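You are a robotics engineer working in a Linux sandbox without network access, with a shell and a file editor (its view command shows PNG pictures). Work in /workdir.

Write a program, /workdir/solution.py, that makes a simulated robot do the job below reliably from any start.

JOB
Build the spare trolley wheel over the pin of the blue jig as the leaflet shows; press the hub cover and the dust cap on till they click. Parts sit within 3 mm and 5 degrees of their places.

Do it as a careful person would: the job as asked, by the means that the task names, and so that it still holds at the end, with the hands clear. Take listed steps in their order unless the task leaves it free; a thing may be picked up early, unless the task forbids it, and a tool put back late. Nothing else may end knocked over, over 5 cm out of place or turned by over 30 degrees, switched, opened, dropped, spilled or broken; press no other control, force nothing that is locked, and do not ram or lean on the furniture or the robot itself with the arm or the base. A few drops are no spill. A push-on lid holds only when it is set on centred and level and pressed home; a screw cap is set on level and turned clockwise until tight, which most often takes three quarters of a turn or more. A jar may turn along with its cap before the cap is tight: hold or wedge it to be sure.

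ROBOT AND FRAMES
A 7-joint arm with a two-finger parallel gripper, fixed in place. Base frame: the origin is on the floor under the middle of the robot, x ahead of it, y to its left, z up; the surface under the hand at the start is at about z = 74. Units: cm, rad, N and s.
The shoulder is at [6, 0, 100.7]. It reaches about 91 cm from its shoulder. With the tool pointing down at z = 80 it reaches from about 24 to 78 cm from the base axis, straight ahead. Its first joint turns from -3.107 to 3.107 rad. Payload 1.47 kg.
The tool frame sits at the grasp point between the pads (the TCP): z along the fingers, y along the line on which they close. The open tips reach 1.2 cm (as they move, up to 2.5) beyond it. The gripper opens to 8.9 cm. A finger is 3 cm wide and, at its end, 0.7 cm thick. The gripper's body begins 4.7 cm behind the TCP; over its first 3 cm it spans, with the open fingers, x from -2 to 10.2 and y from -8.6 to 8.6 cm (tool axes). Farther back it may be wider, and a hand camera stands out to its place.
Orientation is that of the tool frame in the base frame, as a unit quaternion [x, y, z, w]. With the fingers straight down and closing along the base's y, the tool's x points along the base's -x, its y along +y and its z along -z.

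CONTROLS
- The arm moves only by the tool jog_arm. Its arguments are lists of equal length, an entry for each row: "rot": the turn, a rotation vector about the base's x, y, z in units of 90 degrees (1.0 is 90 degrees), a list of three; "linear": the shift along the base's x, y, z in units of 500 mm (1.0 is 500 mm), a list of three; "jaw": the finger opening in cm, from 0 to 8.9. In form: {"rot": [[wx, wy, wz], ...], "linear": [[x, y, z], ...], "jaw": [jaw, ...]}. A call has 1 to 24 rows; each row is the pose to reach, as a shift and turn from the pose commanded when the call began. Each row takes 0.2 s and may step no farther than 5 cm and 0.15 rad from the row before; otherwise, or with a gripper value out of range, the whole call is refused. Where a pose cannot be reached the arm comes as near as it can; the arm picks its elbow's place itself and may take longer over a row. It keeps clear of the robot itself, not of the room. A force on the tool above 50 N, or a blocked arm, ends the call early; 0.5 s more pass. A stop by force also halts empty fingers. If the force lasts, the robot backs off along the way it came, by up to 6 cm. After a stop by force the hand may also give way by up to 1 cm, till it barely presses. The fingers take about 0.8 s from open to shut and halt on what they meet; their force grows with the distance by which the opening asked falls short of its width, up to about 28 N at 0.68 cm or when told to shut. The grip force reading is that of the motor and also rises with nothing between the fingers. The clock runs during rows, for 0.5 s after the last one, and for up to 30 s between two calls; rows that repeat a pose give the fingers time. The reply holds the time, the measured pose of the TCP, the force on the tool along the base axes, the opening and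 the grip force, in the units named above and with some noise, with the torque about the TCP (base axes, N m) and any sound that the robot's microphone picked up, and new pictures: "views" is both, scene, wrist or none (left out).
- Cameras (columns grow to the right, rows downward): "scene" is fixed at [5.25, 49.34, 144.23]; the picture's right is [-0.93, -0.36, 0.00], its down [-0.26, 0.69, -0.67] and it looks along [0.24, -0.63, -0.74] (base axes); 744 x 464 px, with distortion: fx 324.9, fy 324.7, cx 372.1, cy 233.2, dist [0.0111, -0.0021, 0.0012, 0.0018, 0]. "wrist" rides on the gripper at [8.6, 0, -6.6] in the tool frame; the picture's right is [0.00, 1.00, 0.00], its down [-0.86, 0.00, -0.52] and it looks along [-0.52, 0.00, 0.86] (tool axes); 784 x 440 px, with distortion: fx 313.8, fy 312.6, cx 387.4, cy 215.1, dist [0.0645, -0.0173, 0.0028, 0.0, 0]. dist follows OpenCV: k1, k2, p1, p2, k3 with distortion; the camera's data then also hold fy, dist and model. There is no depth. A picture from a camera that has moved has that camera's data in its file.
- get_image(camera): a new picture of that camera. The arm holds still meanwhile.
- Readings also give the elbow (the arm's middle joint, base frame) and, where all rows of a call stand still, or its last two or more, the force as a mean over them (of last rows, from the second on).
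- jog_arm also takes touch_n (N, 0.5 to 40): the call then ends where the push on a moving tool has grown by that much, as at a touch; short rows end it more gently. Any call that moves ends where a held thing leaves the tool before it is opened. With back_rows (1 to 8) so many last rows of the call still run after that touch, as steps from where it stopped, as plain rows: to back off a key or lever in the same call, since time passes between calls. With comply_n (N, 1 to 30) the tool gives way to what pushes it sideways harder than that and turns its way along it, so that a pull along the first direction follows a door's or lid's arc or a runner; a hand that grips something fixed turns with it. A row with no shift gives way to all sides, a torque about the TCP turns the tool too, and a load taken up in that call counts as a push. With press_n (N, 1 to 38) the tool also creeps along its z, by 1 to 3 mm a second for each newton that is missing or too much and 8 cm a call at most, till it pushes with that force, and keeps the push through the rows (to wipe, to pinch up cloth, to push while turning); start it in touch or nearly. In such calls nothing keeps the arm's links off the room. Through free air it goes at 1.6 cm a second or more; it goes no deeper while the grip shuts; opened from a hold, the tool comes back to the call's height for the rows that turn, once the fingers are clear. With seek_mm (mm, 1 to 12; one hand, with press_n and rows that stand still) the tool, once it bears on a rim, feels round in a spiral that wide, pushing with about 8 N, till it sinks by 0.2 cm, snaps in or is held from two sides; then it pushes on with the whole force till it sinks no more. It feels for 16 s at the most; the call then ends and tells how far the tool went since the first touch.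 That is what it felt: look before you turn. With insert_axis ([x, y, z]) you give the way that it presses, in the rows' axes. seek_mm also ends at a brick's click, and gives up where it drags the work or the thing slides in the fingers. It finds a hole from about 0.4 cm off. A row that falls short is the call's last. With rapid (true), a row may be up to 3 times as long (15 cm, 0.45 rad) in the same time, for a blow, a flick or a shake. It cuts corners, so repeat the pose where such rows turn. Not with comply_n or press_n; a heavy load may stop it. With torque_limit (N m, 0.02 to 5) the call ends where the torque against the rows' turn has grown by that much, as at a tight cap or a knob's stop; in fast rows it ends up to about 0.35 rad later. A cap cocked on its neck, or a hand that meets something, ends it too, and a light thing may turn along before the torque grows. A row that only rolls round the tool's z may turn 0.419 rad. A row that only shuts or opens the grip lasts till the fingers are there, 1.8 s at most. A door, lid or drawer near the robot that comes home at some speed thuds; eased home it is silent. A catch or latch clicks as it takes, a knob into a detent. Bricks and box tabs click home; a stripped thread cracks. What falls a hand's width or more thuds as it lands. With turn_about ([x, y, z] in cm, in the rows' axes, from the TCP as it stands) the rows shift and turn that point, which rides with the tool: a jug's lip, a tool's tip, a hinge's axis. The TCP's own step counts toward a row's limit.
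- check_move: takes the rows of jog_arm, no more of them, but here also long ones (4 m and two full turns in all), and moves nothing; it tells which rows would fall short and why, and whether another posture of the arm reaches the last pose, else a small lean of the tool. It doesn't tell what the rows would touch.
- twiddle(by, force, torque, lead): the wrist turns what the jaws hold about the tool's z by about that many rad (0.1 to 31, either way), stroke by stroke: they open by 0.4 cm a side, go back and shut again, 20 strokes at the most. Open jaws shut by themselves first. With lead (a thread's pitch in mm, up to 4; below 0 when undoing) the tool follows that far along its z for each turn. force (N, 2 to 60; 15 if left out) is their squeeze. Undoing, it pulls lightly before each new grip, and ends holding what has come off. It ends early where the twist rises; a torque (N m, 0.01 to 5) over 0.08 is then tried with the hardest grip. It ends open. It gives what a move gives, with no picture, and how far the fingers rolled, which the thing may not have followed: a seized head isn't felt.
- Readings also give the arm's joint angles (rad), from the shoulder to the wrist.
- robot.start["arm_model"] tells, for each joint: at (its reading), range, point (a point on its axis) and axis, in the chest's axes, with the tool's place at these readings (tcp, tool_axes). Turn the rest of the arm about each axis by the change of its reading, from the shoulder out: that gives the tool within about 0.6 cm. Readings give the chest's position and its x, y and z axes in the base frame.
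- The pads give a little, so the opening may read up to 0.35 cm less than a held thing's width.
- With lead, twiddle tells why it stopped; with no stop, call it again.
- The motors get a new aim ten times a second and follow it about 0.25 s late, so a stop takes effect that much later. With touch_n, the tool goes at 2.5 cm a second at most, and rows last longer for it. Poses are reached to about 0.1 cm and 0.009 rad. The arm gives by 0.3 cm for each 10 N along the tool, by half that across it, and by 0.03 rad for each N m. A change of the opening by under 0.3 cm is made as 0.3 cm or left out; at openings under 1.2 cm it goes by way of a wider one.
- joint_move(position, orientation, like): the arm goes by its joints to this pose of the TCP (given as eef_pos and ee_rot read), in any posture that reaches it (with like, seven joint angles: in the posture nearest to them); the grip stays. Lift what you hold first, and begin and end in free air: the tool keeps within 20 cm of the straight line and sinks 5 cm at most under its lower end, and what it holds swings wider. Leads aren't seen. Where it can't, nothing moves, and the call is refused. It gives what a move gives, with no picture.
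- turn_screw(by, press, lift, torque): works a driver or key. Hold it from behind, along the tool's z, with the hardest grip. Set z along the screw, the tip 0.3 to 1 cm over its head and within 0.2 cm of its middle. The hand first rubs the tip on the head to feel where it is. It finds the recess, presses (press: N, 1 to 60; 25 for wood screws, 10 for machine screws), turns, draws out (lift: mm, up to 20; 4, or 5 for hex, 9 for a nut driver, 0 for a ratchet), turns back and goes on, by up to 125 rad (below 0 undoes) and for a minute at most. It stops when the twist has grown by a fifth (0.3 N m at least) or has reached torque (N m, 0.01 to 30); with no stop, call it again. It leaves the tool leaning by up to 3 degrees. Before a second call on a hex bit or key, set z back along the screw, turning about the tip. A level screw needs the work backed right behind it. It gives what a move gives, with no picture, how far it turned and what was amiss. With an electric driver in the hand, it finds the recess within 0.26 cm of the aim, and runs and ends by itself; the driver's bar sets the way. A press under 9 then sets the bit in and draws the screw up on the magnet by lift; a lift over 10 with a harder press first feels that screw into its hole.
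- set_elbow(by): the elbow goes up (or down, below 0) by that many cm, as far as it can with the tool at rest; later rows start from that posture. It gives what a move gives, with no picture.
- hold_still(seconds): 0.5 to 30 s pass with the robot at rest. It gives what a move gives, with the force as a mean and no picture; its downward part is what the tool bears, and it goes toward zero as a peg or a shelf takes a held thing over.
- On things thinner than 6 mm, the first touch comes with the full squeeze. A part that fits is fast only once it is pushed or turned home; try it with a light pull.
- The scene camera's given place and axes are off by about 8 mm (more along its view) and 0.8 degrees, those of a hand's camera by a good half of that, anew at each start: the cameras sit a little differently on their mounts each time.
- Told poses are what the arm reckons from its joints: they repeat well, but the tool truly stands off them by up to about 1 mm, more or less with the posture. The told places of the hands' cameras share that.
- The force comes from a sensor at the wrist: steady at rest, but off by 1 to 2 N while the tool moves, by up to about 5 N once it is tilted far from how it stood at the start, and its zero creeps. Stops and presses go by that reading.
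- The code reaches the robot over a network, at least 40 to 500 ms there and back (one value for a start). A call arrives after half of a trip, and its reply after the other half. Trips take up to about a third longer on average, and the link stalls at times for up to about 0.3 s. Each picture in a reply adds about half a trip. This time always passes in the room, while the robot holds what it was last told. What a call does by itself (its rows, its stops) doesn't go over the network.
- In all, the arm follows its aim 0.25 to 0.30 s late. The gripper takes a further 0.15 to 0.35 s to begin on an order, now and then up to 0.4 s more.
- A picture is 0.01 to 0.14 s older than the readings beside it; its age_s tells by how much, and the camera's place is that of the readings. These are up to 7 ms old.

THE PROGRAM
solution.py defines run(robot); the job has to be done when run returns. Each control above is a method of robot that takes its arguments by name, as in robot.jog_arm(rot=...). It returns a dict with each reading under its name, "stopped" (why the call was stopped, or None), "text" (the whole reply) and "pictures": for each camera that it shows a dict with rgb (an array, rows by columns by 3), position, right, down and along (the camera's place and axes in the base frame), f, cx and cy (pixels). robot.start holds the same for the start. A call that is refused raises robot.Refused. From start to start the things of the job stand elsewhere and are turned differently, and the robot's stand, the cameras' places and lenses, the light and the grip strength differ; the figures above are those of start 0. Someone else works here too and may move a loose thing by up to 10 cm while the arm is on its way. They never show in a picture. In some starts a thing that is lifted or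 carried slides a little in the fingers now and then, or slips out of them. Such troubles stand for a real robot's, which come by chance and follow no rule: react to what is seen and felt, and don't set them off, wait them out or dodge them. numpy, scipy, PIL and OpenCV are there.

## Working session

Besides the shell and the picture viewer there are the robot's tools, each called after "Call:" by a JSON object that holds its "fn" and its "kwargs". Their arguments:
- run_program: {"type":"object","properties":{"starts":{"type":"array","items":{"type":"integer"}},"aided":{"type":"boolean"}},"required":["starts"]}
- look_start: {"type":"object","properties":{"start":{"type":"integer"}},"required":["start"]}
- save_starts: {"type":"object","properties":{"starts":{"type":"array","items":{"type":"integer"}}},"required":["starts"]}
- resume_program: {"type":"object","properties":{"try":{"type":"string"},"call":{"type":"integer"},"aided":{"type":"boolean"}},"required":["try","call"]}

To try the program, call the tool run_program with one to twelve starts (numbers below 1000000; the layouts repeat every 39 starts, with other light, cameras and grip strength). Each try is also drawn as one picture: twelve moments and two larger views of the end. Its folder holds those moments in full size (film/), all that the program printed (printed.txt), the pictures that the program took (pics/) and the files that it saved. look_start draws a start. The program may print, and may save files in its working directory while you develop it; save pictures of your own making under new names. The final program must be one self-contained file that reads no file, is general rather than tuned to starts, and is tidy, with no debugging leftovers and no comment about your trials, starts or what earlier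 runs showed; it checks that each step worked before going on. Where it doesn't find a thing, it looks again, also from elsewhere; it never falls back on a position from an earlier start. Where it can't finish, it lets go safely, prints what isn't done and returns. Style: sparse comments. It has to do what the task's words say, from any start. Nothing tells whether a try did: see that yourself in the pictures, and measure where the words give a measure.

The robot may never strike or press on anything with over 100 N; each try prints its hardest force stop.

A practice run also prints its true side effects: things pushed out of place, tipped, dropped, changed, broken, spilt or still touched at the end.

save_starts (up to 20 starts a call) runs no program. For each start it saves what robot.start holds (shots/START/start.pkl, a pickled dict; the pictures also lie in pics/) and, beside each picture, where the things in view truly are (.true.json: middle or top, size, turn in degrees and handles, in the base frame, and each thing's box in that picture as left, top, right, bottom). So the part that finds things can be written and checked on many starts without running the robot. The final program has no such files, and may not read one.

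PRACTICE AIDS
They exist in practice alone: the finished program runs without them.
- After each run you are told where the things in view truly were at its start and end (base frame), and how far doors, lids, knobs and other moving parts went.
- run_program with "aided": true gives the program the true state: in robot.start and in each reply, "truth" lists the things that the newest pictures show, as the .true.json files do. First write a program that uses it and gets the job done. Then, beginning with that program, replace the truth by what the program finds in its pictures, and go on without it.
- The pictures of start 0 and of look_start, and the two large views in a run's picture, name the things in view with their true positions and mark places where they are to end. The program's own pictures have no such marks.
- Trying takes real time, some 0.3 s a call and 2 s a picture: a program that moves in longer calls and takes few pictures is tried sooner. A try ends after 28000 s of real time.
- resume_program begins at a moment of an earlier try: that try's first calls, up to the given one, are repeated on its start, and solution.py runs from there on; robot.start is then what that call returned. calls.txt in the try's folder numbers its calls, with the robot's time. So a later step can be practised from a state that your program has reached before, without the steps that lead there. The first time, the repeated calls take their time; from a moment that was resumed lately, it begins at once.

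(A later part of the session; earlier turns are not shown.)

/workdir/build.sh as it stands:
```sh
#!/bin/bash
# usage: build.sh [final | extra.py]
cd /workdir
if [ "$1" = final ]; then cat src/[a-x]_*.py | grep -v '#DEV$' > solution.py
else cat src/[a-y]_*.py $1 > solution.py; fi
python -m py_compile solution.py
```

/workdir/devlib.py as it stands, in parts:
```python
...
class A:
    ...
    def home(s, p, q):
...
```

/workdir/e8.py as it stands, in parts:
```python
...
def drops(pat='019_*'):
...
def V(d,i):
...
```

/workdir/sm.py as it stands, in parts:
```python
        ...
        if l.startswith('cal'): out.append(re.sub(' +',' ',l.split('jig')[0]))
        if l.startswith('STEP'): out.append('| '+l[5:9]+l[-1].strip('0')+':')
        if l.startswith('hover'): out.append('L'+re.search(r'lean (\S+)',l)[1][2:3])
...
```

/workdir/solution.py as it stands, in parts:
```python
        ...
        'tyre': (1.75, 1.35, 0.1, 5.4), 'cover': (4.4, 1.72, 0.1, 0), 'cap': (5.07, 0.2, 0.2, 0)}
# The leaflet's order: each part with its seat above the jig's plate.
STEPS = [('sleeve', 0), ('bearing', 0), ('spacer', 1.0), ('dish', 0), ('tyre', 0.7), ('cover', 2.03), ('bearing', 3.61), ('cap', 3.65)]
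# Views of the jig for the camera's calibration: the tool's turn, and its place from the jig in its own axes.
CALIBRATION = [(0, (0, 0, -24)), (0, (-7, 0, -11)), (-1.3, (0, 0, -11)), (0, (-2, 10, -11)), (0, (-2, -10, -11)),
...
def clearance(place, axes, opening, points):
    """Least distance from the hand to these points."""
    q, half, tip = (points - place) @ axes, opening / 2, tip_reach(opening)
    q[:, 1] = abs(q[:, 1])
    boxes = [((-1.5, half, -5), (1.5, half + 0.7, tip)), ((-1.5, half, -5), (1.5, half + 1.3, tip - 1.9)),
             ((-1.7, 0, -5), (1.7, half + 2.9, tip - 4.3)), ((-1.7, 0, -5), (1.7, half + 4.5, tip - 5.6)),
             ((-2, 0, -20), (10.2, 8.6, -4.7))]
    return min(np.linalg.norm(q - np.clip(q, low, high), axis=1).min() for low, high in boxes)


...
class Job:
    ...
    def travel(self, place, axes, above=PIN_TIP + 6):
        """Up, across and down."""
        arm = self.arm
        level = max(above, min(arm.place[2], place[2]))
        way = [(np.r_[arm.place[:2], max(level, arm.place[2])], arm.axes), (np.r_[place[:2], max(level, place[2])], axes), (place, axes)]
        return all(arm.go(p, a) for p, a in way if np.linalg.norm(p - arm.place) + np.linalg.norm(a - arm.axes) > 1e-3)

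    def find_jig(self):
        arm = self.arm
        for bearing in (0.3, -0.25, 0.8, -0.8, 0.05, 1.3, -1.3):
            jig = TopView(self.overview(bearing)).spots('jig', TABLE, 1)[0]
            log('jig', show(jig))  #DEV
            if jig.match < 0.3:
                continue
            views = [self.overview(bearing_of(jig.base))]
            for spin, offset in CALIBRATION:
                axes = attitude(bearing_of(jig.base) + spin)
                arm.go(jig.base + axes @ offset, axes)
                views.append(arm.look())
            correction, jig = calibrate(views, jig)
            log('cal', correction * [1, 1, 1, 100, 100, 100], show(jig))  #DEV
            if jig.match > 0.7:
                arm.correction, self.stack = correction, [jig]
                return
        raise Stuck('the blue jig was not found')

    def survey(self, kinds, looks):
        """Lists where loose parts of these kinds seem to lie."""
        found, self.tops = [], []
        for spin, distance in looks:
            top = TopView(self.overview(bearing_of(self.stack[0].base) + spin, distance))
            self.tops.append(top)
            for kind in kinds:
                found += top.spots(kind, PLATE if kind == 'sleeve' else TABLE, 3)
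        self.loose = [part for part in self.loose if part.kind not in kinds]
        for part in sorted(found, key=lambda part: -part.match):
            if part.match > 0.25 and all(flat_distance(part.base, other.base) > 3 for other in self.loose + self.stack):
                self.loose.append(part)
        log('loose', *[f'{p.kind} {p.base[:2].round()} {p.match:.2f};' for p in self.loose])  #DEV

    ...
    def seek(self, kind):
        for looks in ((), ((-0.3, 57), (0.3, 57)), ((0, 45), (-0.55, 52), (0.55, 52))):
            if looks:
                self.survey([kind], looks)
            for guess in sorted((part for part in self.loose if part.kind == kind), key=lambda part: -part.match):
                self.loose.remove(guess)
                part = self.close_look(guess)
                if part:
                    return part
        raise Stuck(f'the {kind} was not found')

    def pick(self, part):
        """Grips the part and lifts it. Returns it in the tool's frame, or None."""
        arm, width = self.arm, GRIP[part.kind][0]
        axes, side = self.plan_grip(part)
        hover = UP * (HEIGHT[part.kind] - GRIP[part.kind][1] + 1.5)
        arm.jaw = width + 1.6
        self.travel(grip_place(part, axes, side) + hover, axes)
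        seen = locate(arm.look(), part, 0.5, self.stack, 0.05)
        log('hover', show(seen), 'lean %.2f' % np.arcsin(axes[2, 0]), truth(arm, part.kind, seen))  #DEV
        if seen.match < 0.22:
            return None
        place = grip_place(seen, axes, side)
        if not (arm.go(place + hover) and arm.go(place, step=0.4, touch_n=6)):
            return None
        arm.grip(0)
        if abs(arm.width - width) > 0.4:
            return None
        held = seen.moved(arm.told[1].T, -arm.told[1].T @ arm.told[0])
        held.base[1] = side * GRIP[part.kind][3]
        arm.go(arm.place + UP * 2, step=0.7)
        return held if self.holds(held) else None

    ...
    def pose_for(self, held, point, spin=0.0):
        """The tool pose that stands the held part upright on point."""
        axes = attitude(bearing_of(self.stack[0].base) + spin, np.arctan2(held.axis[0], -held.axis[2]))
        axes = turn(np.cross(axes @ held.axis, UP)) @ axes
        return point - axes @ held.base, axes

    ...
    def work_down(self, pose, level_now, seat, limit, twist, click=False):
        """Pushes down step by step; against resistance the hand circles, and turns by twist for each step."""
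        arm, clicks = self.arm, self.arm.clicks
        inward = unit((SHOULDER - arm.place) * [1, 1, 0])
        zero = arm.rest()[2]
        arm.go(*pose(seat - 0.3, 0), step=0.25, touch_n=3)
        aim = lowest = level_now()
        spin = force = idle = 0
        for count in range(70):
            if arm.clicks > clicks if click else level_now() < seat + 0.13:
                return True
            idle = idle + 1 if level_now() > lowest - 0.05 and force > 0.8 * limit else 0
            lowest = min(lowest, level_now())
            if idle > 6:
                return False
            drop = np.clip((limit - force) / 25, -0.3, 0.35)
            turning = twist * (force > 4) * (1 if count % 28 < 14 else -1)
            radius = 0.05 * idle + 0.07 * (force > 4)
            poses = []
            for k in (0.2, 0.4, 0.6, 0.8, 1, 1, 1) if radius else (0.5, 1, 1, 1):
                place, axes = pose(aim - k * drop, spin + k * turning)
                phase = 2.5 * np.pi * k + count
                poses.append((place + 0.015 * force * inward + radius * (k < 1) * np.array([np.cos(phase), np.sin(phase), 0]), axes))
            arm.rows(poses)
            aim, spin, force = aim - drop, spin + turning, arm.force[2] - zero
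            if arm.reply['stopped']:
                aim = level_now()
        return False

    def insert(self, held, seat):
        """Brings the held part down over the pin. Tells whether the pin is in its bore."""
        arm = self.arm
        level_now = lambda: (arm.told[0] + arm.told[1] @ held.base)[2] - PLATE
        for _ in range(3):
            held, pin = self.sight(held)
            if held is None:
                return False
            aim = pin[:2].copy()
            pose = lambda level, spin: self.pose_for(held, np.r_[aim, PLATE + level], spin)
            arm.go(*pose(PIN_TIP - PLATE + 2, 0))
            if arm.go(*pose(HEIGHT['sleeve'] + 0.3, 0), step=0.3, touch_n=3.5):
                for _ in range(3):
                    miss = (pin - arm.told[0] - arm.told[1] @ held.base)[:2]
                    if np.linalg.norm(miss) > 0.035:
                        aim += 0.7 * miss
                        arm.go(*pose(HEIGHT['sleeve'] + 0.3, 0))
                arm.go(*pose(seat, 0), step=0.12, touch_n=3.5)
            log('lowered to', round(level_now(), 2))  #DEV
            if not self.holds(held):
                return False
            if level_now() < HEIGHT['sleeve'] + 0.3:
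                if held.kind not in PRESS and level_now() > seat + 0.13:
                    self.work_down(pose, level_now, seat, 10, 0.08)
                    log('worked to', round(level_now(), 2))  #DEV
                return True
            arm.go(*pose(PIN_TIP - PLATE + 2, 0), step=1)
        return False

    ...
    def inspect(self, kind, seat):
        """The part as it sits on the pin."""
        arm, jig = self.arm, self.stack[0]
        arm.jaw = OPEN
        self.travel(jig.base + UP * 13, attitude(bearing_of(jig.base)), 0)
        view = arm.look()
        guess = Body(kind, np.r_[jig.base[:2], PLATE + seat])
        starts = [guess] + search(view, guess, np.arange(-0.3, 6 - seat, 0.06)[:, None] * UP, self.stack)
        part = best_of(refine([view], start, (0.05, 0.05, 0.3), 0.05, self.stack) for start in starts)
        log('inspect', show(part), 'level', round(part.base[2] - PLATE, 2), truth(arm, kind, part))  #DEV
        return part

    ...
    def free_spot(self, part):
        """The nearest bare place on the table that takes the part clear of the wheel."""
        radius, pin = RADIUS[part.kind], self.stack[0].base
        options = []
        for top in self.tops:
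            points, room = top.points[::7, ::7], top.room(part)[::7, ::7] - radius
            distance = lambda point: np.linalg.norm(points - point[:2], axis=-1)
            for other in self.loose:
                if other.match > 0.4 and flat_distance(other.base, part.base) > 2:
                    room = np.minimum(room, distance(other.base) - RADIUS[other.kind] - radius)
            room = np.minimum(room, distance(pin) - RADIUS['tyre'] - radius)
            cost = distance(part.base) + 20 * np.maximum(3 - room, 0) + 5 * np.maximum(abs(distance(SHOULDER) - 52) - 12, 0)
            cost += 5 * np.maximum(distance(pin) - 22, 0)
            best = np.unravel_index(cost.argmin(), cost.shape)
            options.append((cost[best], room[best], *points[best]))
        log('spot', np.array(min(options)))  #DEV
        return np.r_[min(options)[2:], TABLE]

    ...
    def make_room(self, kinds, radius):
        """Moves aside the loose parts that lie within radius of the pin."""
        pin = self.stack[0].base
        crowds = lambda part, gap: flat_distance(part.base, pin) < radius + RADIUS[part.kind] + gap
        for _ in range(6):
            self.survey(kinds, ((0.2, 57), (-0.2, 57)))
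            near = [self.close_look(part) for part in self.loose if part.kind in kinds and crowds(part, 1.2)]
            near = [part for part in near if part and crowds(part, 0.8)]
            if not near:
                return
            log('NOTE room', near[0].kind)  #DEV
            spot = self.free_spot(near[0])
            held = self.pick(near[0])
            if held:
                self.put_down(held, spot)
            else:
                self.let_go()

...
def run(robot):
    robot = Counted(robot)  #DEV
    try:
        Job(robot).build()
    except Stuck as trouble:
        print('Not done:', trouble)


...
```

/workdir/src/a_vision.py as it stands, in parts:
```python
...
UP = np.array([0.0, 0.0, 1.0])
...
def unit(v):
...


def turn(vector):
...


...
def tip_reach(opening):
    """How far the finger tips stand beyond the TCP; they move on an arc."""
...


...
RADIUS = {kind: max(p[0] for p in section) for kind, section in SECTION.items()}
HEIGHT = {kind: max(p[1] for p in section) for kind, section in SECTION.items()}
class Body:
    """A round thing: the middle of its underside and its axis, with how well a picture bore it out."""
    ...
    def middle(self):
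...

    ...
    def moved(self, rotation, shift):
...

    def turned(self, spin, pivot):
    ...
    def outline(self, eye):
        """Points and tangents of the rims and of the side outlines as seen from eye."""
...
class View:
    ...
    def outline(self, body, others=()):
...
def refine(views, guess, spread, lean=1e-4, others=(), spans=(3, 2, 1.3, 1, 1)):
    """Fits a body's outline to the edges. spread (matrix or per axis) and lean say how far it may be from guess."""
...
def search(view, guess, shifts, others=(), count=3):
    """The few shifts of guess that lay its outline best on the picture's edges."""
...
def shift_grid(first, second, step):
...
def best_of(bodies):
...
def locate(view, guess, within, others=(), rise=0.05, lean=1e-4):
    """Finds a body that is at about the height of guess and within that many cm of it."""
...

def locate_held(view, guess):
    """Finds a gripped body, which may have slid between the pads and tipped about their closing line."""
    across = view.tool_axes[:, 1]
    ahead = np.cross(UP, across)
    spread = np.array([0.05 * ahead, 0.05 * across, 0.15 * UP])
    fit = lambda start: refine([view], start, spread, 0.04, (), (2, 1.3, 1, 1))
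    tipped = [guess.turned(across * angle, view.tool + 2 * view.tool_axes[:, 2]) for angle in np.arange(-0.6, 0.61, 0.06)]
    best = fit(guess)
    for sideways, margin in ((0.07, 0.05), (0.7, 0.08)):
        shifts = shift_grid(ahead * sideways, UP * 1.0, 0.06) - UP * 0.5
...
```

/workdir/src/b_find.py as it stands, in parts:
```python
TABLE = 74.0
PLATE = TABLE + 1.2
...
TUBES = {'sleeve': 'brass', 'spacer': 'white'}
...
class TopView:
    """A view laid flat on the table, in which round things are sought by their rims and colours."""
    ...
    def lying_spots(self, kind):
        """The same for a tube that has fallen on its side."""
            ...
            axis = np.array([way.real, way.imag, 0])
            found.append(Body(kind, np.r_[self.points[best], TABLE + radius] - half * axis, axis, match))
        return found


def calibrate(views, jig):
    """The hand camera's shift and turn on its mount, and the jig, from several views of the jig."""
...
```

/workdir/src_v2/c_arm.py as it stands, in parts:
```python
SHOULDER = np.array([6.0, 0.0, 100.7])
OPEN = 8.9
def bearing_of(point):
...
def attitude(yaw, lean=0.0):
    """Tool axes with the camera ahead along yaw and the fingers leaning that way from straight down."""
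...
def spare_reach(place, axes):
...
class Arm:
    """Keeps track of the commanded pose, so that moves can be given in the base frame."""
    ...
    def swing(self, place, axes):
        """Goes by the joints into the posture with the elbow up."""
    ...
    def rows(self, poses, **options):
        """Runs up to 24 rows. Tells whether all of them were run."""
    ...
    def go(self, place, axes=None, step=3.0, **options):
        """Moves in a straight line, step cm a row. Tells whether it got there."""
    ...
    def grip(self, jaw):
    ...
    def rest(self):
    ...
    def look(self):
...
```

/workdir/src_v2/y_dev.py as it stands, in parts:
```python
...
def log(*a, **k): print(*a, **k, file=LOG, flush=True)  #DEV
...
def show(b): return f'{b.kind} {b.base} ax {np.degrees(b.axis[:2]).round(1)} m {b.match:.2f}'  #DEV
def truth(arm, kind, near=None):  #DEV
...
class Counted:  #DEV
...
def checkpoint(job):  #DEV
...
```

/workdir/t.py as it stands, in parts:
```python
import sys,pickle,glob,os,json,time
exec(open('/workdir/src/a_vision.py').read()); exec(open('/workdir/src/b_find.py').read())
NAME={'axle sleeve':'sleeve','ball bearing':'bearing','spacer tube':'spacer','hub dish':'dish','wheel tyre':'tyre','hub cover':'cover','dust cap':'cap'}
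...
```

```bash
cd /workdir && python - <<'EOF'
p='src/b_find.py'; s=open(p).read()
s=s.replace("half * axis, axis, match))","half * axis, axis, match - 0.22))")
open(p,'w').write(s)
EOF
cat > src/d_job.py <<'EOF'


PIN_TIP = TABLE + HEIGHT['jig']
# The leaflet's order: each part with its seat above the jig's plate.
STEPS = [('sleeve', 0), ('bearing', 0), ('spacer', 1.0), ('dish', 0), ('tyre', 0.7), ('cover', 2.03), ('bearing', 3.61), ('cap', 3.65)]
CLICKS = ('cover', 'cap')
# Width between the pads, height of the fingers' lowest corner, rise of their end allowed at the part, shift sideways.
GRIP = {'sleeve': (1.2, 2.6, 0.9, 0), 'bearing': (3.2, 0.17, 0.1, 0), 'spacer': (1.8, 0.6, 0.6, 0), 'dish': (4.0, 1.2, 0.6, 0),
        'tyre': (1.75, 1.35, 0.1, 5.28), 'cover': (4.4, 1.72, 0.1, 0), 'cap': (5.07, 0.2, 0.2, 0)}
# For pressing a part home: the opening, the height of the face that the finger tips bear on, and the most force.
PRESS = {'bearing': (1.7, 1.0, 34), 'dish': (2.4, 3.0, 30), 'tyre': (OPEN, 2.46, 30), 'cover': (5.2, 1.58, 42), 'cap': (2.4, 1.32, 42)}
# Views of the jig for the camera's calibration: the tool's turn, and its place from the jig in its own axes.
CALIBRATION = [(0, (0, 0, -24)), (0, (-7, 0, -11)), (-1.3, (0, 0, -11)), (0, (-2, 10, -11)), (0, (-2, -10, -11)),
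               (1.3, (0, 0, -11)), (0, (4, 0, -11))]


class Stuck(Exception):
    pass


def flat_distance(a, b):
    return float(np.linalg.norm((a - b)[:2]))


def clearance(place, axes, opening, points):
    """Least distance from the hand to these points."""
    q, half, tip = (points - place) @ axes, opening / 2, tip_reach(opening)
    q[:, 1] = abs(q[:, 1])
    boxes = [((-1.5, half, -5), (1.5, half + 0.7, tip)), ((-1.5, half, -5), (1.5, half + 1.3, tip - 1.9)),
             ((-1.7, 0, -5), (1.7, half + 2.9, tip - 4.3)), ((-1.7, 0, -5), (1.7, half + 4.5, tip - 5.6)),
             ((-2, 0, -20), (10.2, 8.6, -4.7)), ((-4.5, 0, -30), (4.5, 4.5, -7.7))]
    return min(np.linalg.norm(q - np.clip(q, low, high), axis=1).min() for low, high in boxes)


def grip_place(part, axes, side):
    width, low, rise, shift = GRIP[part.kind]
    if part.lying:
        end = part.middle + unit(axes[:, 0] * [1, 1, 0]) * (HEIGHT[part.kind] / 2 - 0.4)
        return end + UP * (0.17 - RADIUS[part.kind]) - axes @ [1.5, 0, tip_reach(width)]
    slope = abs(axes[2, 0])
    inset = min(1.5, rise / (slope + 1e-6))
    return part.base + part.axis * (low + inset * slope) - axes @ [inset - 1.5, side * shift, tip_reach(width)]


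def grip_choices(part, liked_spin):
    """Ways to hold the tool to a part, each with a cost."""
    bearing = bearing_of(part.middle)
    if part.lying:
        # Leaning back here lets the hand stand the tube up without getting down to the table.
        for way in (part.axis, -part.axis):
            spin = np.angle((way[0] + 1j * way[1]) * np.exp(-1j * bearing))
            for lean in (-0.45, -0.35, -0.25, -0.15):
                yield 0.1 * abs(spin) + lean, attitude(bearing + np.clip(spin, -2.9, 2.9), lean), 1
        return
    needed = (flat_distance(part.base, SHOULDER) - 66) / 30
    for spin in np.arange(-8, 9) * 0.2:
        for lean in np.arange(0, 0.81, 0.05):
            for side in (1, -1) if GRIP[part.kind][3] else (1,):
                yield lean + 2 * max(0, needed - lean) + 0.1 * abs(spin - liked_spin), attitude(bearing + spin, lean), side


class Job:
    def __init__(self, robot):
        self.arm = Arm(robot)
        self.stack, self.loose, self.tops, self.undone = [], [], [], []
        self.held, self.tries = None, 0

    @property
    def pin(self):
        return self.stack[0].base

    def travel(self, place, axes, above=PIN_TIP + 6):
        """Up, across and down."""
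        arm = self.arm
        level = max(above, min(arm.place[2], place[2]))
        way = [(np.r_[arm.place[:2], max(level, arm.place[2])], arm.axes), (np.r_[place[:2], max(level, place[2])], axes), (place, axes)]
        return all(arm.go(p, a) for p, a in way if np.linalg.norm(p - arm.place) + np.linalg.norm(a - arm.axes) > 1e-3)

    def rise(self, height=PIN_TIP + 5):
        for _ in range(3):
            if self.arm.place[2] < height - 0.1:
                self.arm.go(np.r_[self.arm.place[:2], height], step=1.5)

    def overview(self, bearing, distance=57):
        place = np.array([SHOULDER[0] + distance * np.cos(bearing), distance * np.sin(bearing), TABLE + 31])
        if self.arm.swung:
            self.travel(place, attitude(bearing, 0.5))
        else:
            self.arm.swing(place, attitude(bearing, 0.5))
        return self.arm.look()

    def find_jig(self):
        arm = self.arm
        for bearing in (0.3, -0.25, 0.8, -0.8, 0.05, 1.3, -1.3):
            jig = TopView(self.overview(bearing)).spots('jig')[0]
            log('jig', show(jig))  #DEV
            if jig.match < 0.3:
                continue
            views = [self.overview(bearing_of(jig.base))]
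            for spin, offset in CALIBRATION:
                axes = attitude(bearing_of(jig.base) + spin)
                arm.go(jig.base + axes @ offset, axes)
                views.append(arm.look())
            correction, jig = calibrate(views, jig)
            log('cal', correction * [1, 1, 1, 100, 100, 100], show(jig))  #DEV
            if jig.match > 0.7:
                arm.correction, self.stack = correction, [jig]
                return
        raise Stuck('the blue jig was not found')

    def spots(self, top, kind):
        found = top.spots(kind) + (top.lying_spots(kind) if self.tries and kind in TUBES else [])
        return [spot for spot in found if spot.match > 0.2 and flat_distance(spot.middle, self.pin) > 3]

    def survey(self, kinds, looks):
        """Lists where loose parts of these kinds seem to lie."""
        self.tops = [TopView(self.overview(bearing_of(self.pin) + spin, distance)) for spin, distance in looks]
        found = [spot for top in self.tops for kind in kinds for spot in self.spots(top, kind)]
        self.loose = [part for part in self.loose if part.kind not in kinds]
        for part in sorted(found, key=lambda part: -part.match):
            if all(flat_distance(part.middle, other.middle) > (3 if other.kind == part.kind else 2) for other in self.loose):
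                self.loose.append(part)
        log('loose', *[f'{p.kind} {p.base[:2].round()} {p.match:.2f};' for p in self.loose])  #DEV

    def neighbours(self, part):
        return [other for other in self.loose if other.match > 0.4 and flat_distance(other.middle, part.middle) > 2]

    def plan_grip(self, part):
        """The way to hold the tool that is in reach, keeps clear of the other things and leans least."""
        points = np.vstack([body.outline(part.base + UP * 9)[0] for body in self.stack + self.neighbours(part)])
        options = []
        for cost, axes, side in grip_choices(part, (0, 0, 0.9, -0.9)[self.tries % 4]):
            place = grip_place(part, axes, side)
            cost += max(0, 1.5 - spare_reach(place, axes))
            cost += max(0, 1.2 - clearance(place, axes, GRIP[part.kind][0] + 1.6, points))
            options.append((cost, axes, side))
        return min(options, key=lambda option: option[0])[1:]

    def close_look(self, guess):
        """Looks for the part from just above where it should be."""
        upright = Body(guess.kind, np.r_[guess.middle[:2], guess.base[2]])
        axes, side = self.plan_grip(upright)
        self.arm.jaw = OPEN
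        self.travel(grip_place(upright, axes, side) + UP * 10, axes)
        view, found = self.arm.look(), []
        for spot in self.spots(TopView(view), guess.kind):
            part = locate(view, spot, 0.4, self.stack)
            if self.tries and part.match < 0.4 and not part.lying:
                part = best_of([part, locate_askew(view, spot, self.stack)])
            log('close', round(spot.match, 2), show(part))  #DEV
            if part.match > max(0.33, 0.72 - spot.match):
                found.append(part)
        return min(found, key=lambda part: flat_distance(part.middle, guess.middle), default=None)

    def seek(self, kind):
        for looks in ((), ((-0.3, 57), (0.3, 57)), ((0, 42), (-0.55, 50), (0.55, 50)), ((-0.15, 64), (0.15, 64))):
            if looks:
                self.survey([kind], looks)
            for guess in sorted((part for part in self.loose if part.kind == kind), key=lambda part: -part.match):
                self.loose.remove(guess)
                part = self.close_look(guess)
                if part:
                    return part
            self.tries += 1
        raise Stuck(f'the {kind} was not found')

    def pick(self, part):
        """Grips the part and lifts it. Tells whether it came along."""
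        arm, (width, low, _, shift) = self.arm, GRIP[part.kind]
        axes, side = self.plan_grip(part)
        hover = UP * (HEIGHT[part.kind] - low + 1.5 + RADIUS[part.kind] * np.sin(part.tilt))
        arm.jaw = width + 1.6
        self.travel(grip_place(part, axes, side) + hover, axes)
        part = locate(arm.look(), part, 0.5, self.stack, lean=0.05 if part.tilt > 0.01 else 1e-4)
        log('hover', show(part), 'lean %.2f' % np.arcsin(axes[2, 0]), truth(arm, part.kind, part))  #DEV
        place = grip_place(part, axes, side)
        if part.match < 0.22 or not arm.go(place + hover):
            return False
        arm.go(place, step=0.4, touch_n=6)
        if arm.place[2] - place[2] > (0.25 if part.lying else 0.5):
            return False
        arm.grip(0)
        if abs(arm.width - width) > 0.4:
            return False
        # The pads centre the part and set it square to their closing line.
        held = part.moved(arm.told[1].T, -arm.told[1].T @ arm.told[0])
        axis = unit(held.axis * [1, 0, 1]) * (np.sign(held.axis[0]) if part.lying else 1)
        self.held = Body(part.kind, held.middle * [1, 0, 1] + [0, side * shift, 0] - axis * HEIGHT[part.kind] / 2, axis)
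        arm.go(arm.place + UP * 2, step=0.7)
        return self.holds()

    def holds(self):
        return self.held is not None and abs(self.arm.width - GRIP[self.held.kind][0]) < 0.5

    def carried(self):
        return self.held.moved(self.arm.told[1], self.arm.told[0])

    def let_go(self):
        self.held = None
        self.arm.grip(self.arm.width + 1.2)
        self.rise()

    def pose_for(self, point, spin=0.0):
        """The tool pose that stands the held part upright on point."""
        held = self.held
        axes = attitude(bearing_of(self.pin) + spin, np.arctan2(held.axis[0], -held.axis[2]))
        axes = turn(np.cross(axes @ held.axis, UP)) @ axes
        return point - axes @ held.base, axes

    def sight(self):
        """Holds the part upright beside the pin and measures how it sits in the fingers."""
        back = unit((self.pin - SHOULDER) * [1, 1, 0]) * (min(RADIUS[self.held.kind], 4) + 1)
        place, axes = self.pose_for(np.r_[self.pin[:2], PIN_TIP + 2] - back)
        if not (self.travel(place, axes, place[2]) and self.holds()):
            return False
        view = self.arm.look()
        guess = self.held.moved(view.tool_axes, view.tool)
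        seen = locate_held(view, guess)
        log('sight', show(guess), '|', show(seen), seen.middle, truth(self.arm, seen.kind, seen))  #DEV
        self.held = seen.moved(view.tool_axes.T, -view.tool_axes.T @ view.tool)
        return seen.match > 0.25 or seen.kind in TUBES or self.tries > 2

    def work_down(self, pose, level_now, seat, limit, twist, click=False):
        """Pushes down step by step; against resistance the hand circles, and turns by twist for each step."""
        arm, clicks = self.arm, self.arm.clicks
        inward = unit((SHOULDER - arm.place) * [1, 1, 0])
        zero = arm.rest()[2]
        arm.go(*pose(seat - 0.3, 0), step=0.25, touch_n=3)
        aim = lowest = level_now()
        spin = force = idle = 0
        for count in range(70):
            if arm.clicks > clicks if click else level_now() < seat + 0.13 and force > 3:
                return True
            idle = idle + 1 if level_now() > lowest - 0.05 and force > 0.8 * limit else 0
            lowest = min(lowest, level_now())
            if idle > 6 or lowest < seat - 0.9:
                return False
            drop = np.clip((limit - force) / 25, -0.3, 0.35)
            turning = twist * (force > 4) * (1 if count % 28 < 14 else -1)
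            radius = 0.05 * idle + 0.07 * (force > 4)
            poses = []
            for k in (0.2, 0.4, 0.6, 0.8, 1, 1, 1) if radius else (0.5, 1, 1, 1):
                place, axes = pose(aim - k * drop, spin + k * turning)
                phase = 2.5 * np.pi * k + count
                poses.append((place + 0.015 * force * inward + radius * (k < 1) * np.array([np.cos(phase), np.sin(phase), 0]), axes))
            arm.rows(poses)
            aim, spin, force = aim - drop, spin + turning, arm.force[2] - zero
            if arm.reply['stopped']:
                aim = level_now()
        return False

    def insert(self, seat):
        """Brings the held part down over the pin and lets it go there. Tells whether that worked."""
        arm, outward = self.arm, unit((self.pin - SHOULDER)[:2])
        level_now = lambda: self.carried().base[2] - PLATE
        pose = lambda level, spin=0: self.pose_for(np.r_[aim, PLATE + level], spin)
        clear, threaded = PIN_TIP - PLATE + 2, HEIGHT['sleeve'] + 0.3
        for offset in (0, 0, 0.25, -0.25):
            if not self.sight():
                return False
            aim = target = self.pin[:2] + offset * outward
            arm.go(*pose(clear))
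            if arm.go(*pose(threaded), step=0.3, touch_n=3.5):
                for _ in range(3):
                    miss = target - self.carried().base[:2]
                    if np.linalg.norm(miss) > 0.035:
                        aim = aim + 0.7 * miss
                        arm.go(*pose(threaded))
                arm.go(*pose(seat - 0.3), step=0.12, touch_n=3.5)
            log('lowered to', round(level_now(), 2))  #DEV
            if not self.holds():
                return False
            if level_now() < threaded - 0.05:
                if self.held.kind in TUBES and level_now() > seat + 0.1:
                    self.work_down(pose, level_now, seat, 10, 0.08)
                    log('worked to', round(level_now(), 2))  #DEV
                self.let_go()
                return True
            arm.go(*pose(clear), step=1)
        return False

    def free_spot(self, part):
        """The nearest bare place on the table that takes the part clear of the wheel."""
        radius, options = RADIUS[part.kind], []
        for top in self.tops:
            points, room = top.points[::7, ::7], top.room(part)[::7, ::7] - radius
            distance = lambda point: np.linalg.norm(points - point[:2], axis=-1)
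            for other in self.neighbours(part) + [Body('tyre', self.pin)]:
                room = np.minimum(room, distance(other.base) - RADIUS[other.kind] - radius)
            cost = distance(part.base) + 20 * np.maximum(3 - room, 0) + 5 * np.maximum(abs(distance(SHOULDER) - 52) - 12, 0)
            cost += 5 * np.maximum(distance(self.pin) - 22, 0)
            best = np.unravel_index(cost.argmin(), cost.shape)
            options.append((cost[best], *points[best]))
        log('spot', np.array(min(options)))  #DEV
        return np.r_[min(options)[1:], TABLE]

    def put_down(self, spot):
        arm = self.arm
        place = arm.place + spot - self.carried().base
        self.travel(place + UP * 5, arm.axes, place[2] + 5)
        arm.go(place - UP * 0.5, step=0.4, touch_n=3)
        self.let_go()

    def make_room(self, kinds, radius):
        """Moves aside the loose parts that lie within radius of the pin."""
        crowds = lambda part, gap: flat_distance(part.base, self.pin) < radius + RADIUS[part.kind] + gap
        for _ in range(6):
            self.survey(kinds, ((0.2, 57), (-0.2, 57)))
            near = [self.close_look(part) for part in self.loose if part.kind in kinds and crowds(part, 1.2)]
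            near = [part for part in near if part and crowds(part, 0.8)]
            if not near:
                return
            log('NOTE room', near[0].kind)  #DEV
            spot = self.free_spot(near[0])
            if self.pick(near[0]):
                self.put_down(spot)
            else:
                self.let_go()

    def inspect(self, kind, seat, spin=0.0):
        """The part as it sits on the pin."""
        self.arm.jaw = OPEN
        self.travel(self.pin + UP * 13, attitude(bearing_of(self.pin) + spin), 0)
        view = self.arm.look()
        guess = Body(kind, np.r_[self.pin[:2], PLATE + seat])
        starts = [guess] + search(view, guess, np.arange(-0.3, 6 - seat, 0.06)[:, None] * UP, self.stack)
        part = best_of(refine([view], start, (0.05, 0.05, 0.3), 0.05, self.stack) for start in starts)
        log('inspect', show(part), 'level', round(part.base[2] - PLATE, 2), truth(self.arm, kind, part))  #DEV
        return part

    def press(self, part, seat):
        """Presses the part on with both finger tips. Tells whether it was felt or heard to go home."""
        arm = self.arm
        jaw, face, limit = PRESS[part.kind]
        twist = 0.1 * (part.kind not in CLICKS)
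        above = PLATE + face + tip_reach(jaw)
        pose = lambda level, spin: (np.r_[self.pin[:2], above + level], attitude(bearing_of(self.pin) + spin - 5 * twist))
        level_now = lambda: arm.told[0][2] - above
        arm.jaw = jaw
        arm.go(*pose(level_now(), 0))
        arm.go(*pose(part.base[2] - PLATE + 0.8 + RADIUS[part.kind] * np.sin(part.tilt), 0), step=0.5, touch_n=5)
        done = self.work_down(pose, level_now, seat, limit, twist, part.kind in CLICKS)
        log('pressed', done, round(level_now(), 2), arm.force)  #DEV
        self.rise()
        return done

    def fetch(self, kind, seat):
        """Gets a part of that kind onto the pin."""
        while self.tries < 10:
            log('STEP', kind, self.tries); checkpoint(self)  #DEV
            part = self.seek(kind)
            if self.pick(part) and self.insert(seat):
                return
            self.tries += 1
            if self.holds():
                part = Body(kind, self.free_spot(part))
                self.put_down(part.base)
            elif self.held:
                part = Body(kind, np.r_[self.carried().middle[:2], TABLE])
                log('NOTE SLIP', self.carried().base)  #DEV
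                self.let_go()
                if flat_distance(part.base, self.pin) < 2 and self.inspect(kind, seat).match > 0.45:
                    return
            else:
                self.let_go()
            self.loose.append(Body(kind, part.base, part.axis, 1.0))
        raise Stuck(f'the {kind} could not be put on the pin')

    def settle(self, kind, seat):
        """Sees that the part on the pin is down on its seat, and helps it there."""
        pressed = False
        for spin in (0, 0, 0.7, -0.7, 0.3):
            part = self.inspect(kind, seat, spin)
            seen, gap = part.match > 0.25, part.base[2] - PLATE - seat
            down = seen and part.tilt < 0.15 and -0.4 < gap < (0.4 if pressed or kind in CLICKS else 0.22)
            if (down or not seen) if pressed else (down and kind not in CLICKS):
                return
            if kind in PRESS and part.tilt < 0.2:
                pressed = self.press(part, seat)
            elif seen:
                log('NOTE regrip')  #DEV
                if not (self.pick(part) and self.insert(seat)):
                    if self.held:
                        raise Stuck(f'the {kind} could not be set straight')
                    self.let_go()
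        if not down:
            raise Stuck(f'the {kind} is not down on its seat')
        self.undone.append(f'the {kind} was not heard to click')

    def build(self):
        self.find_jig()
        self.survey(list(GRIP), ((0.25, 57), (-0.25, 57)))
        for kind, seat in STEPS:
            self.tries = 0
            if kind == 'dish':
                self.make_room(['tyre', 'cover', 'bearing', 'cap'], RADIUS['dish'])
            if kind == 'tyre':
                self.make_room(['cover', 'bearing', 'cap'], RADIUS['tyre'])
            self.fetch(kind, seat)
            self.settle(kind, seat)
            self.stack.append(Body(kind, np.r_[self.pin[:2], PLATE + seat]))

    def withdraw(self):
        if self.holds():
            self.rise()
            self.put_down(self.free_spot(self.carried()))
        self.let_go()
        self.rise(TABLE + 25)


def run(robot):
    robot = Counted(robot)  #DEV
    job = Job(robot)
    for action in (job.build, job.withdraw):
        try:
            action()
        except (Stuck, robot.Refused) as trouble:
            job.undone.append(str(trouble))
    job.undone += [f'the {kind} is not fitted' for kind, _ in STEPS[max(len(job.stack) - 1, 0):]]
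    print('Not done: ' + '; '.join(job.undone) if job.undone else 'The wheel is built.')
EOF
python - <<'EOF'
p='/workdir/src/a_vision.py'; s=open(p).read()
s=s.replace('''def locate_held(''','''def locate_askew(view, guess, others):
    """Finds a body that has come to rest with one side on something else."""
    radius, starts = RADIUS[guess.kind], []
    shifts = shift_grid(np.array([0.8, 0, 0]), np.array([0, 0.8, 0]), 0.08)
    for angle in np.arange(12) * np.pi / 6:
        way = np.array([np.cos(angle), np.sin(angle), 0])
        for lift in (0.5, 1.0, 1.6):
            tipped = guess.turned(np.cross(way, UP) * lift / 2 / radius, guess.base - radius * way)
            starts += search(view, tipped, shifts, others, 1)
    starts.sort(key=lambda body: -body.match)
    return best_of(refine([view], start, (0.3, 0.3, 0.15), 0.05, others) for start in starts[:4])


def locate_held(''')
open(p,'w').write(s)
EOF
cat > e14.py <<'EOF'
exec(open('e9.py').read())
for d,k,i,drop,pin,t in drops():
    if k in TUBES or not t or t[1]>90: continue
    if t[1]<3 and d[-3:] not in('117',): continue
    print(d[-3:],k,t)
    for j in range(3):
        v=V(d,i+j); S=TopView(v).spots(k); J=[Body('jig',pin)]; out=[]
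        for s in S:
            if s.match<.15: continue
            t0=time.time(); a=locate(v,s,.4,J); b=locate_askew(v,s,J)
            out.append(f'{"T" if np.linalg.norm(s.middle-t[0])<2 else "f"} {s.match:.2f}/{a.match:.2f}/{b.match:.2f} tilt{np.degrees(b.tilt):.0f} {time.time()-t0:.1f}s'+(f' err{(b.middle-t[0]).round(2)}' if np.linalg.norm(s.middle-t[0])<2 else '')+';')
        print('   ',j,*out)
EOF
python e14.py; ./build.sh
```

```text
117 bearing (array([63.5, 26.7, 74.5]), 0)
    0 f 0.71/0.78/0.69 tilt4 0.4s; T 0.61/0.67/0.72 tilt9 0.3s err[-0.07 -0.    0.12];
    1 f 0.70/0.72/0.67 tilt3 0.3s; T 0.65/0.56/0.51 tilt7 0.3s err[0.09 0.01 0.23]; f 0.16/0.10/0.14 tilt18 0.3s;
    2 f 0.66/0.63/0.57 tilt8 0.3s; T 0.60/0.62/0.61 tilt8 0.3s err[-0.08  0.01  0.21]; f 0.26/0.25/0.34 tilt11 0.3s;
117 cap (array([66.6, 14.6, 74.6]), 0)
    0 T 0.79/0.87/0.83 tilt3 0.3s err[0.01 0.03 0.17];
    1 T 0.71/0.70/0.69 tilt2 0.3s err[0.11 0.06 0.17];
    2 T 0.76/0.84/0.82 tilt4 0.3s err[0.07 0.01 0.24];
117 cover (array([48.1, 14.2, 75.3]), 0)
    0 T 0.60/0.58/0.59 tilt0 0.5s err[0.03 0.03 0.08]; f 0.15/0.07/0.09 tilt8 0.5s;
    1 T 0.54/0.52/0.52 tilt0 0.5s err[0.08 0.03 0.08]; f 0.17/0.08/0.10 tilt7 0.5s;
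    2 T 0.57/0.62/0.63 tilt0 0.5s err[0.05 0.07 0.19];
117 tyre (array([48.4, 27.9, 75.2]), 0)
    0 T 0.61/0.65/0.66 tilt0 0.6s err[-0.02 -0.04  0.05]; f 0.21/0.10/0.15 tilt8 0.6s; f 0.16/0.09/0.13 tilt7 0.6s;
    1 T 0.59/0.64/0.64 tilt0 0.6s err[ 0.02 -0.04  0.07]; f 0.21/0.11/0.19 tilt7 0.6s;
    2 T 0.78/0.60/0.60 tilt0 0.6s err[ 0.01 -0.02  0.08]; f 0.20/0.11/0.16 tilt8 0.6s;
117 dish (array([68.8, 25.7, 75.8]), 7)
    0 T 0.23/0.31/0.77 tilt7 0.4s err[-0.07 -0.05 -0.04];
    1 T 0.56/0.32/0.68 tilt7 0.7s err[-0.02 -0.05 -0.06];
    2 T 0.15/0.51/0.73 tilt6 0.4s err[-0.03 -0.01 -0.03];
123 cover (array([50.7,  9.2, 76. ]), 9)
    0 T 0.64/0.30/0.77 tilt9 0.5s err[ 0.04 -0.02 -0.02]; f 0.18/0.07/0.11 tilt8 0.5s;
    1 T 0.32/0.26/0.54 tilt9 0.5s err[ 0.06 -0.02 -0.01]; f 0.16/0.08/0.15 tilt8 0.5s;
    2 T 0.61/0.45/0.64 tilt8 0.5s err[ 0.04 -0.02  0.01];
```

```bash
cd /workdir && python - <<'EOF'
p='/workdir/src/d_job.py'; s=open(p).read()
s=s.replace('''            if self.tries and part.match < 0.4 and not part.lying:
                part = best_of([part, locate_askew(view, spot, self.stack)])
''','''            if self.tries and guess.kind not in TUBES:
                askew = locate_askew(view, spot, self.stack)
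                part = askew if askew.match > max(part.match + 0.15, 0.4) else part
''')
open(p,'w').write(s)
s=open('sm.py').read()
s=s.replace("out.append('| '+l[5:9]+l[-1].strip('0')+':')","out.append('| '+l[5:9]+l[-1].strip('0')+':')")
s=s.replace("if 'left the tool' in l and out and not out[-1].startswith(('insp','press','snap')): out.append('LEFT@z'+re.search(r'\\[ *\\S+ +\\S+ +([\\d.]+)',l)[1])","pass")
open('sm.py','w').write(s)
EOF
cat > ev2.py <<'EOF'
# only the unusual events of each run
import sys,re,glob,numpy as np
SEAT=dict(slee=[0],bear=[0,3.61],spac=[1],dish=[0],tyre=[.7],cove=[2.03],cap=[3.65])
for d in sorted(glob.glob(f'runs/{sys.argv[1]}_*')):
    out=[]; k=''; n=dict(sight=0,press=0,close=0); T=0
    for l in open(d+'/log.txt'):
        l=l.strip('\n'); m=re.match(r' +(\d+) ([\d.]+) \[',l)
        if m: T=m[2]; C=m[1]
        if l.startswith('STEP'):
            k=l[5:9].strip(); n=dict(sight=0,press=0,close=0)
            if l.split()[2]!='0': out.append(f'{k}:try{l.split()[2]}')
        if l.startswith('hover') and float(re.search(r' m (\S+)',l)[1])<.38: out.append(k+':hover'+re.search(r' m (\S+)',l)[1])
        if l.startswith('sight'):
            n['sight']+=1
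            v=[np.array(x.split(),float) for x in re.findall(r'\[([-\d. ]+)\]',l)]; m=re.findall(r'm (\d\.\d+)',l)
            if n['sight']>1: out.append(k+':resight')
            if np.abs(v[2]-v[0]).max()>.2 or np.linalg.norm(v[3]-v[1])>3 or float(m[1])<.38: out.append(f'{k}:slid{(v[2]-v[0]).round(1)} tip{np.linalg.norm(v[3]-v[1]):.0f} m{m[1]}')
            t=re.search(r"TRUE', \(\[(.*?)\], (\d+)",l)
            if t and (np.abs(v[4]-np.array(eval(t[1]))).max()>.22 or abs(int(t[2])%180-np.linalg.norm(v[3]))>3): out.append(f'{k}:err{(v[4]-np.array(eval(t[1]))).round(2)}/{t[2]}')
        if l.startswith('lowered') and float(l.split()[-1])>5.3: out.append(k+':'+l)
        if l.startswith('pressed'):
            n['press']+=1
            if n['press']>1 or 'False' in l: out.append(k+':'+' '.join(l.split()[:3]))
        if l.startswith('inspect') and float(re.search(r' m (\S+)',l)[1])<.3: out.append(k+':insp m'+re.search(r' m (\S+)',l)[1])
        if 'heard' in l and 'snap' not in l: out.append(k+':'+l.split('heard: ')[1][:5])
        if l.startswith('NOTE'): out.append(k+':'+l[5:]+'@'+C)
        if 'out of reach' in l: out.append(k+':REACH')
        if 'stops so far' in l: out.append(k+':STOP@'+C)
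    print(d[10:].replace('start',''),f'T{T}',re.sub(' +',' ',' | '.join(out)),'>>',open(d+'/printed.txt').read()[-200:].strip().replace('The wheel is built.','ok'))
EOF
./build.sh
```

```text
(no output)
```

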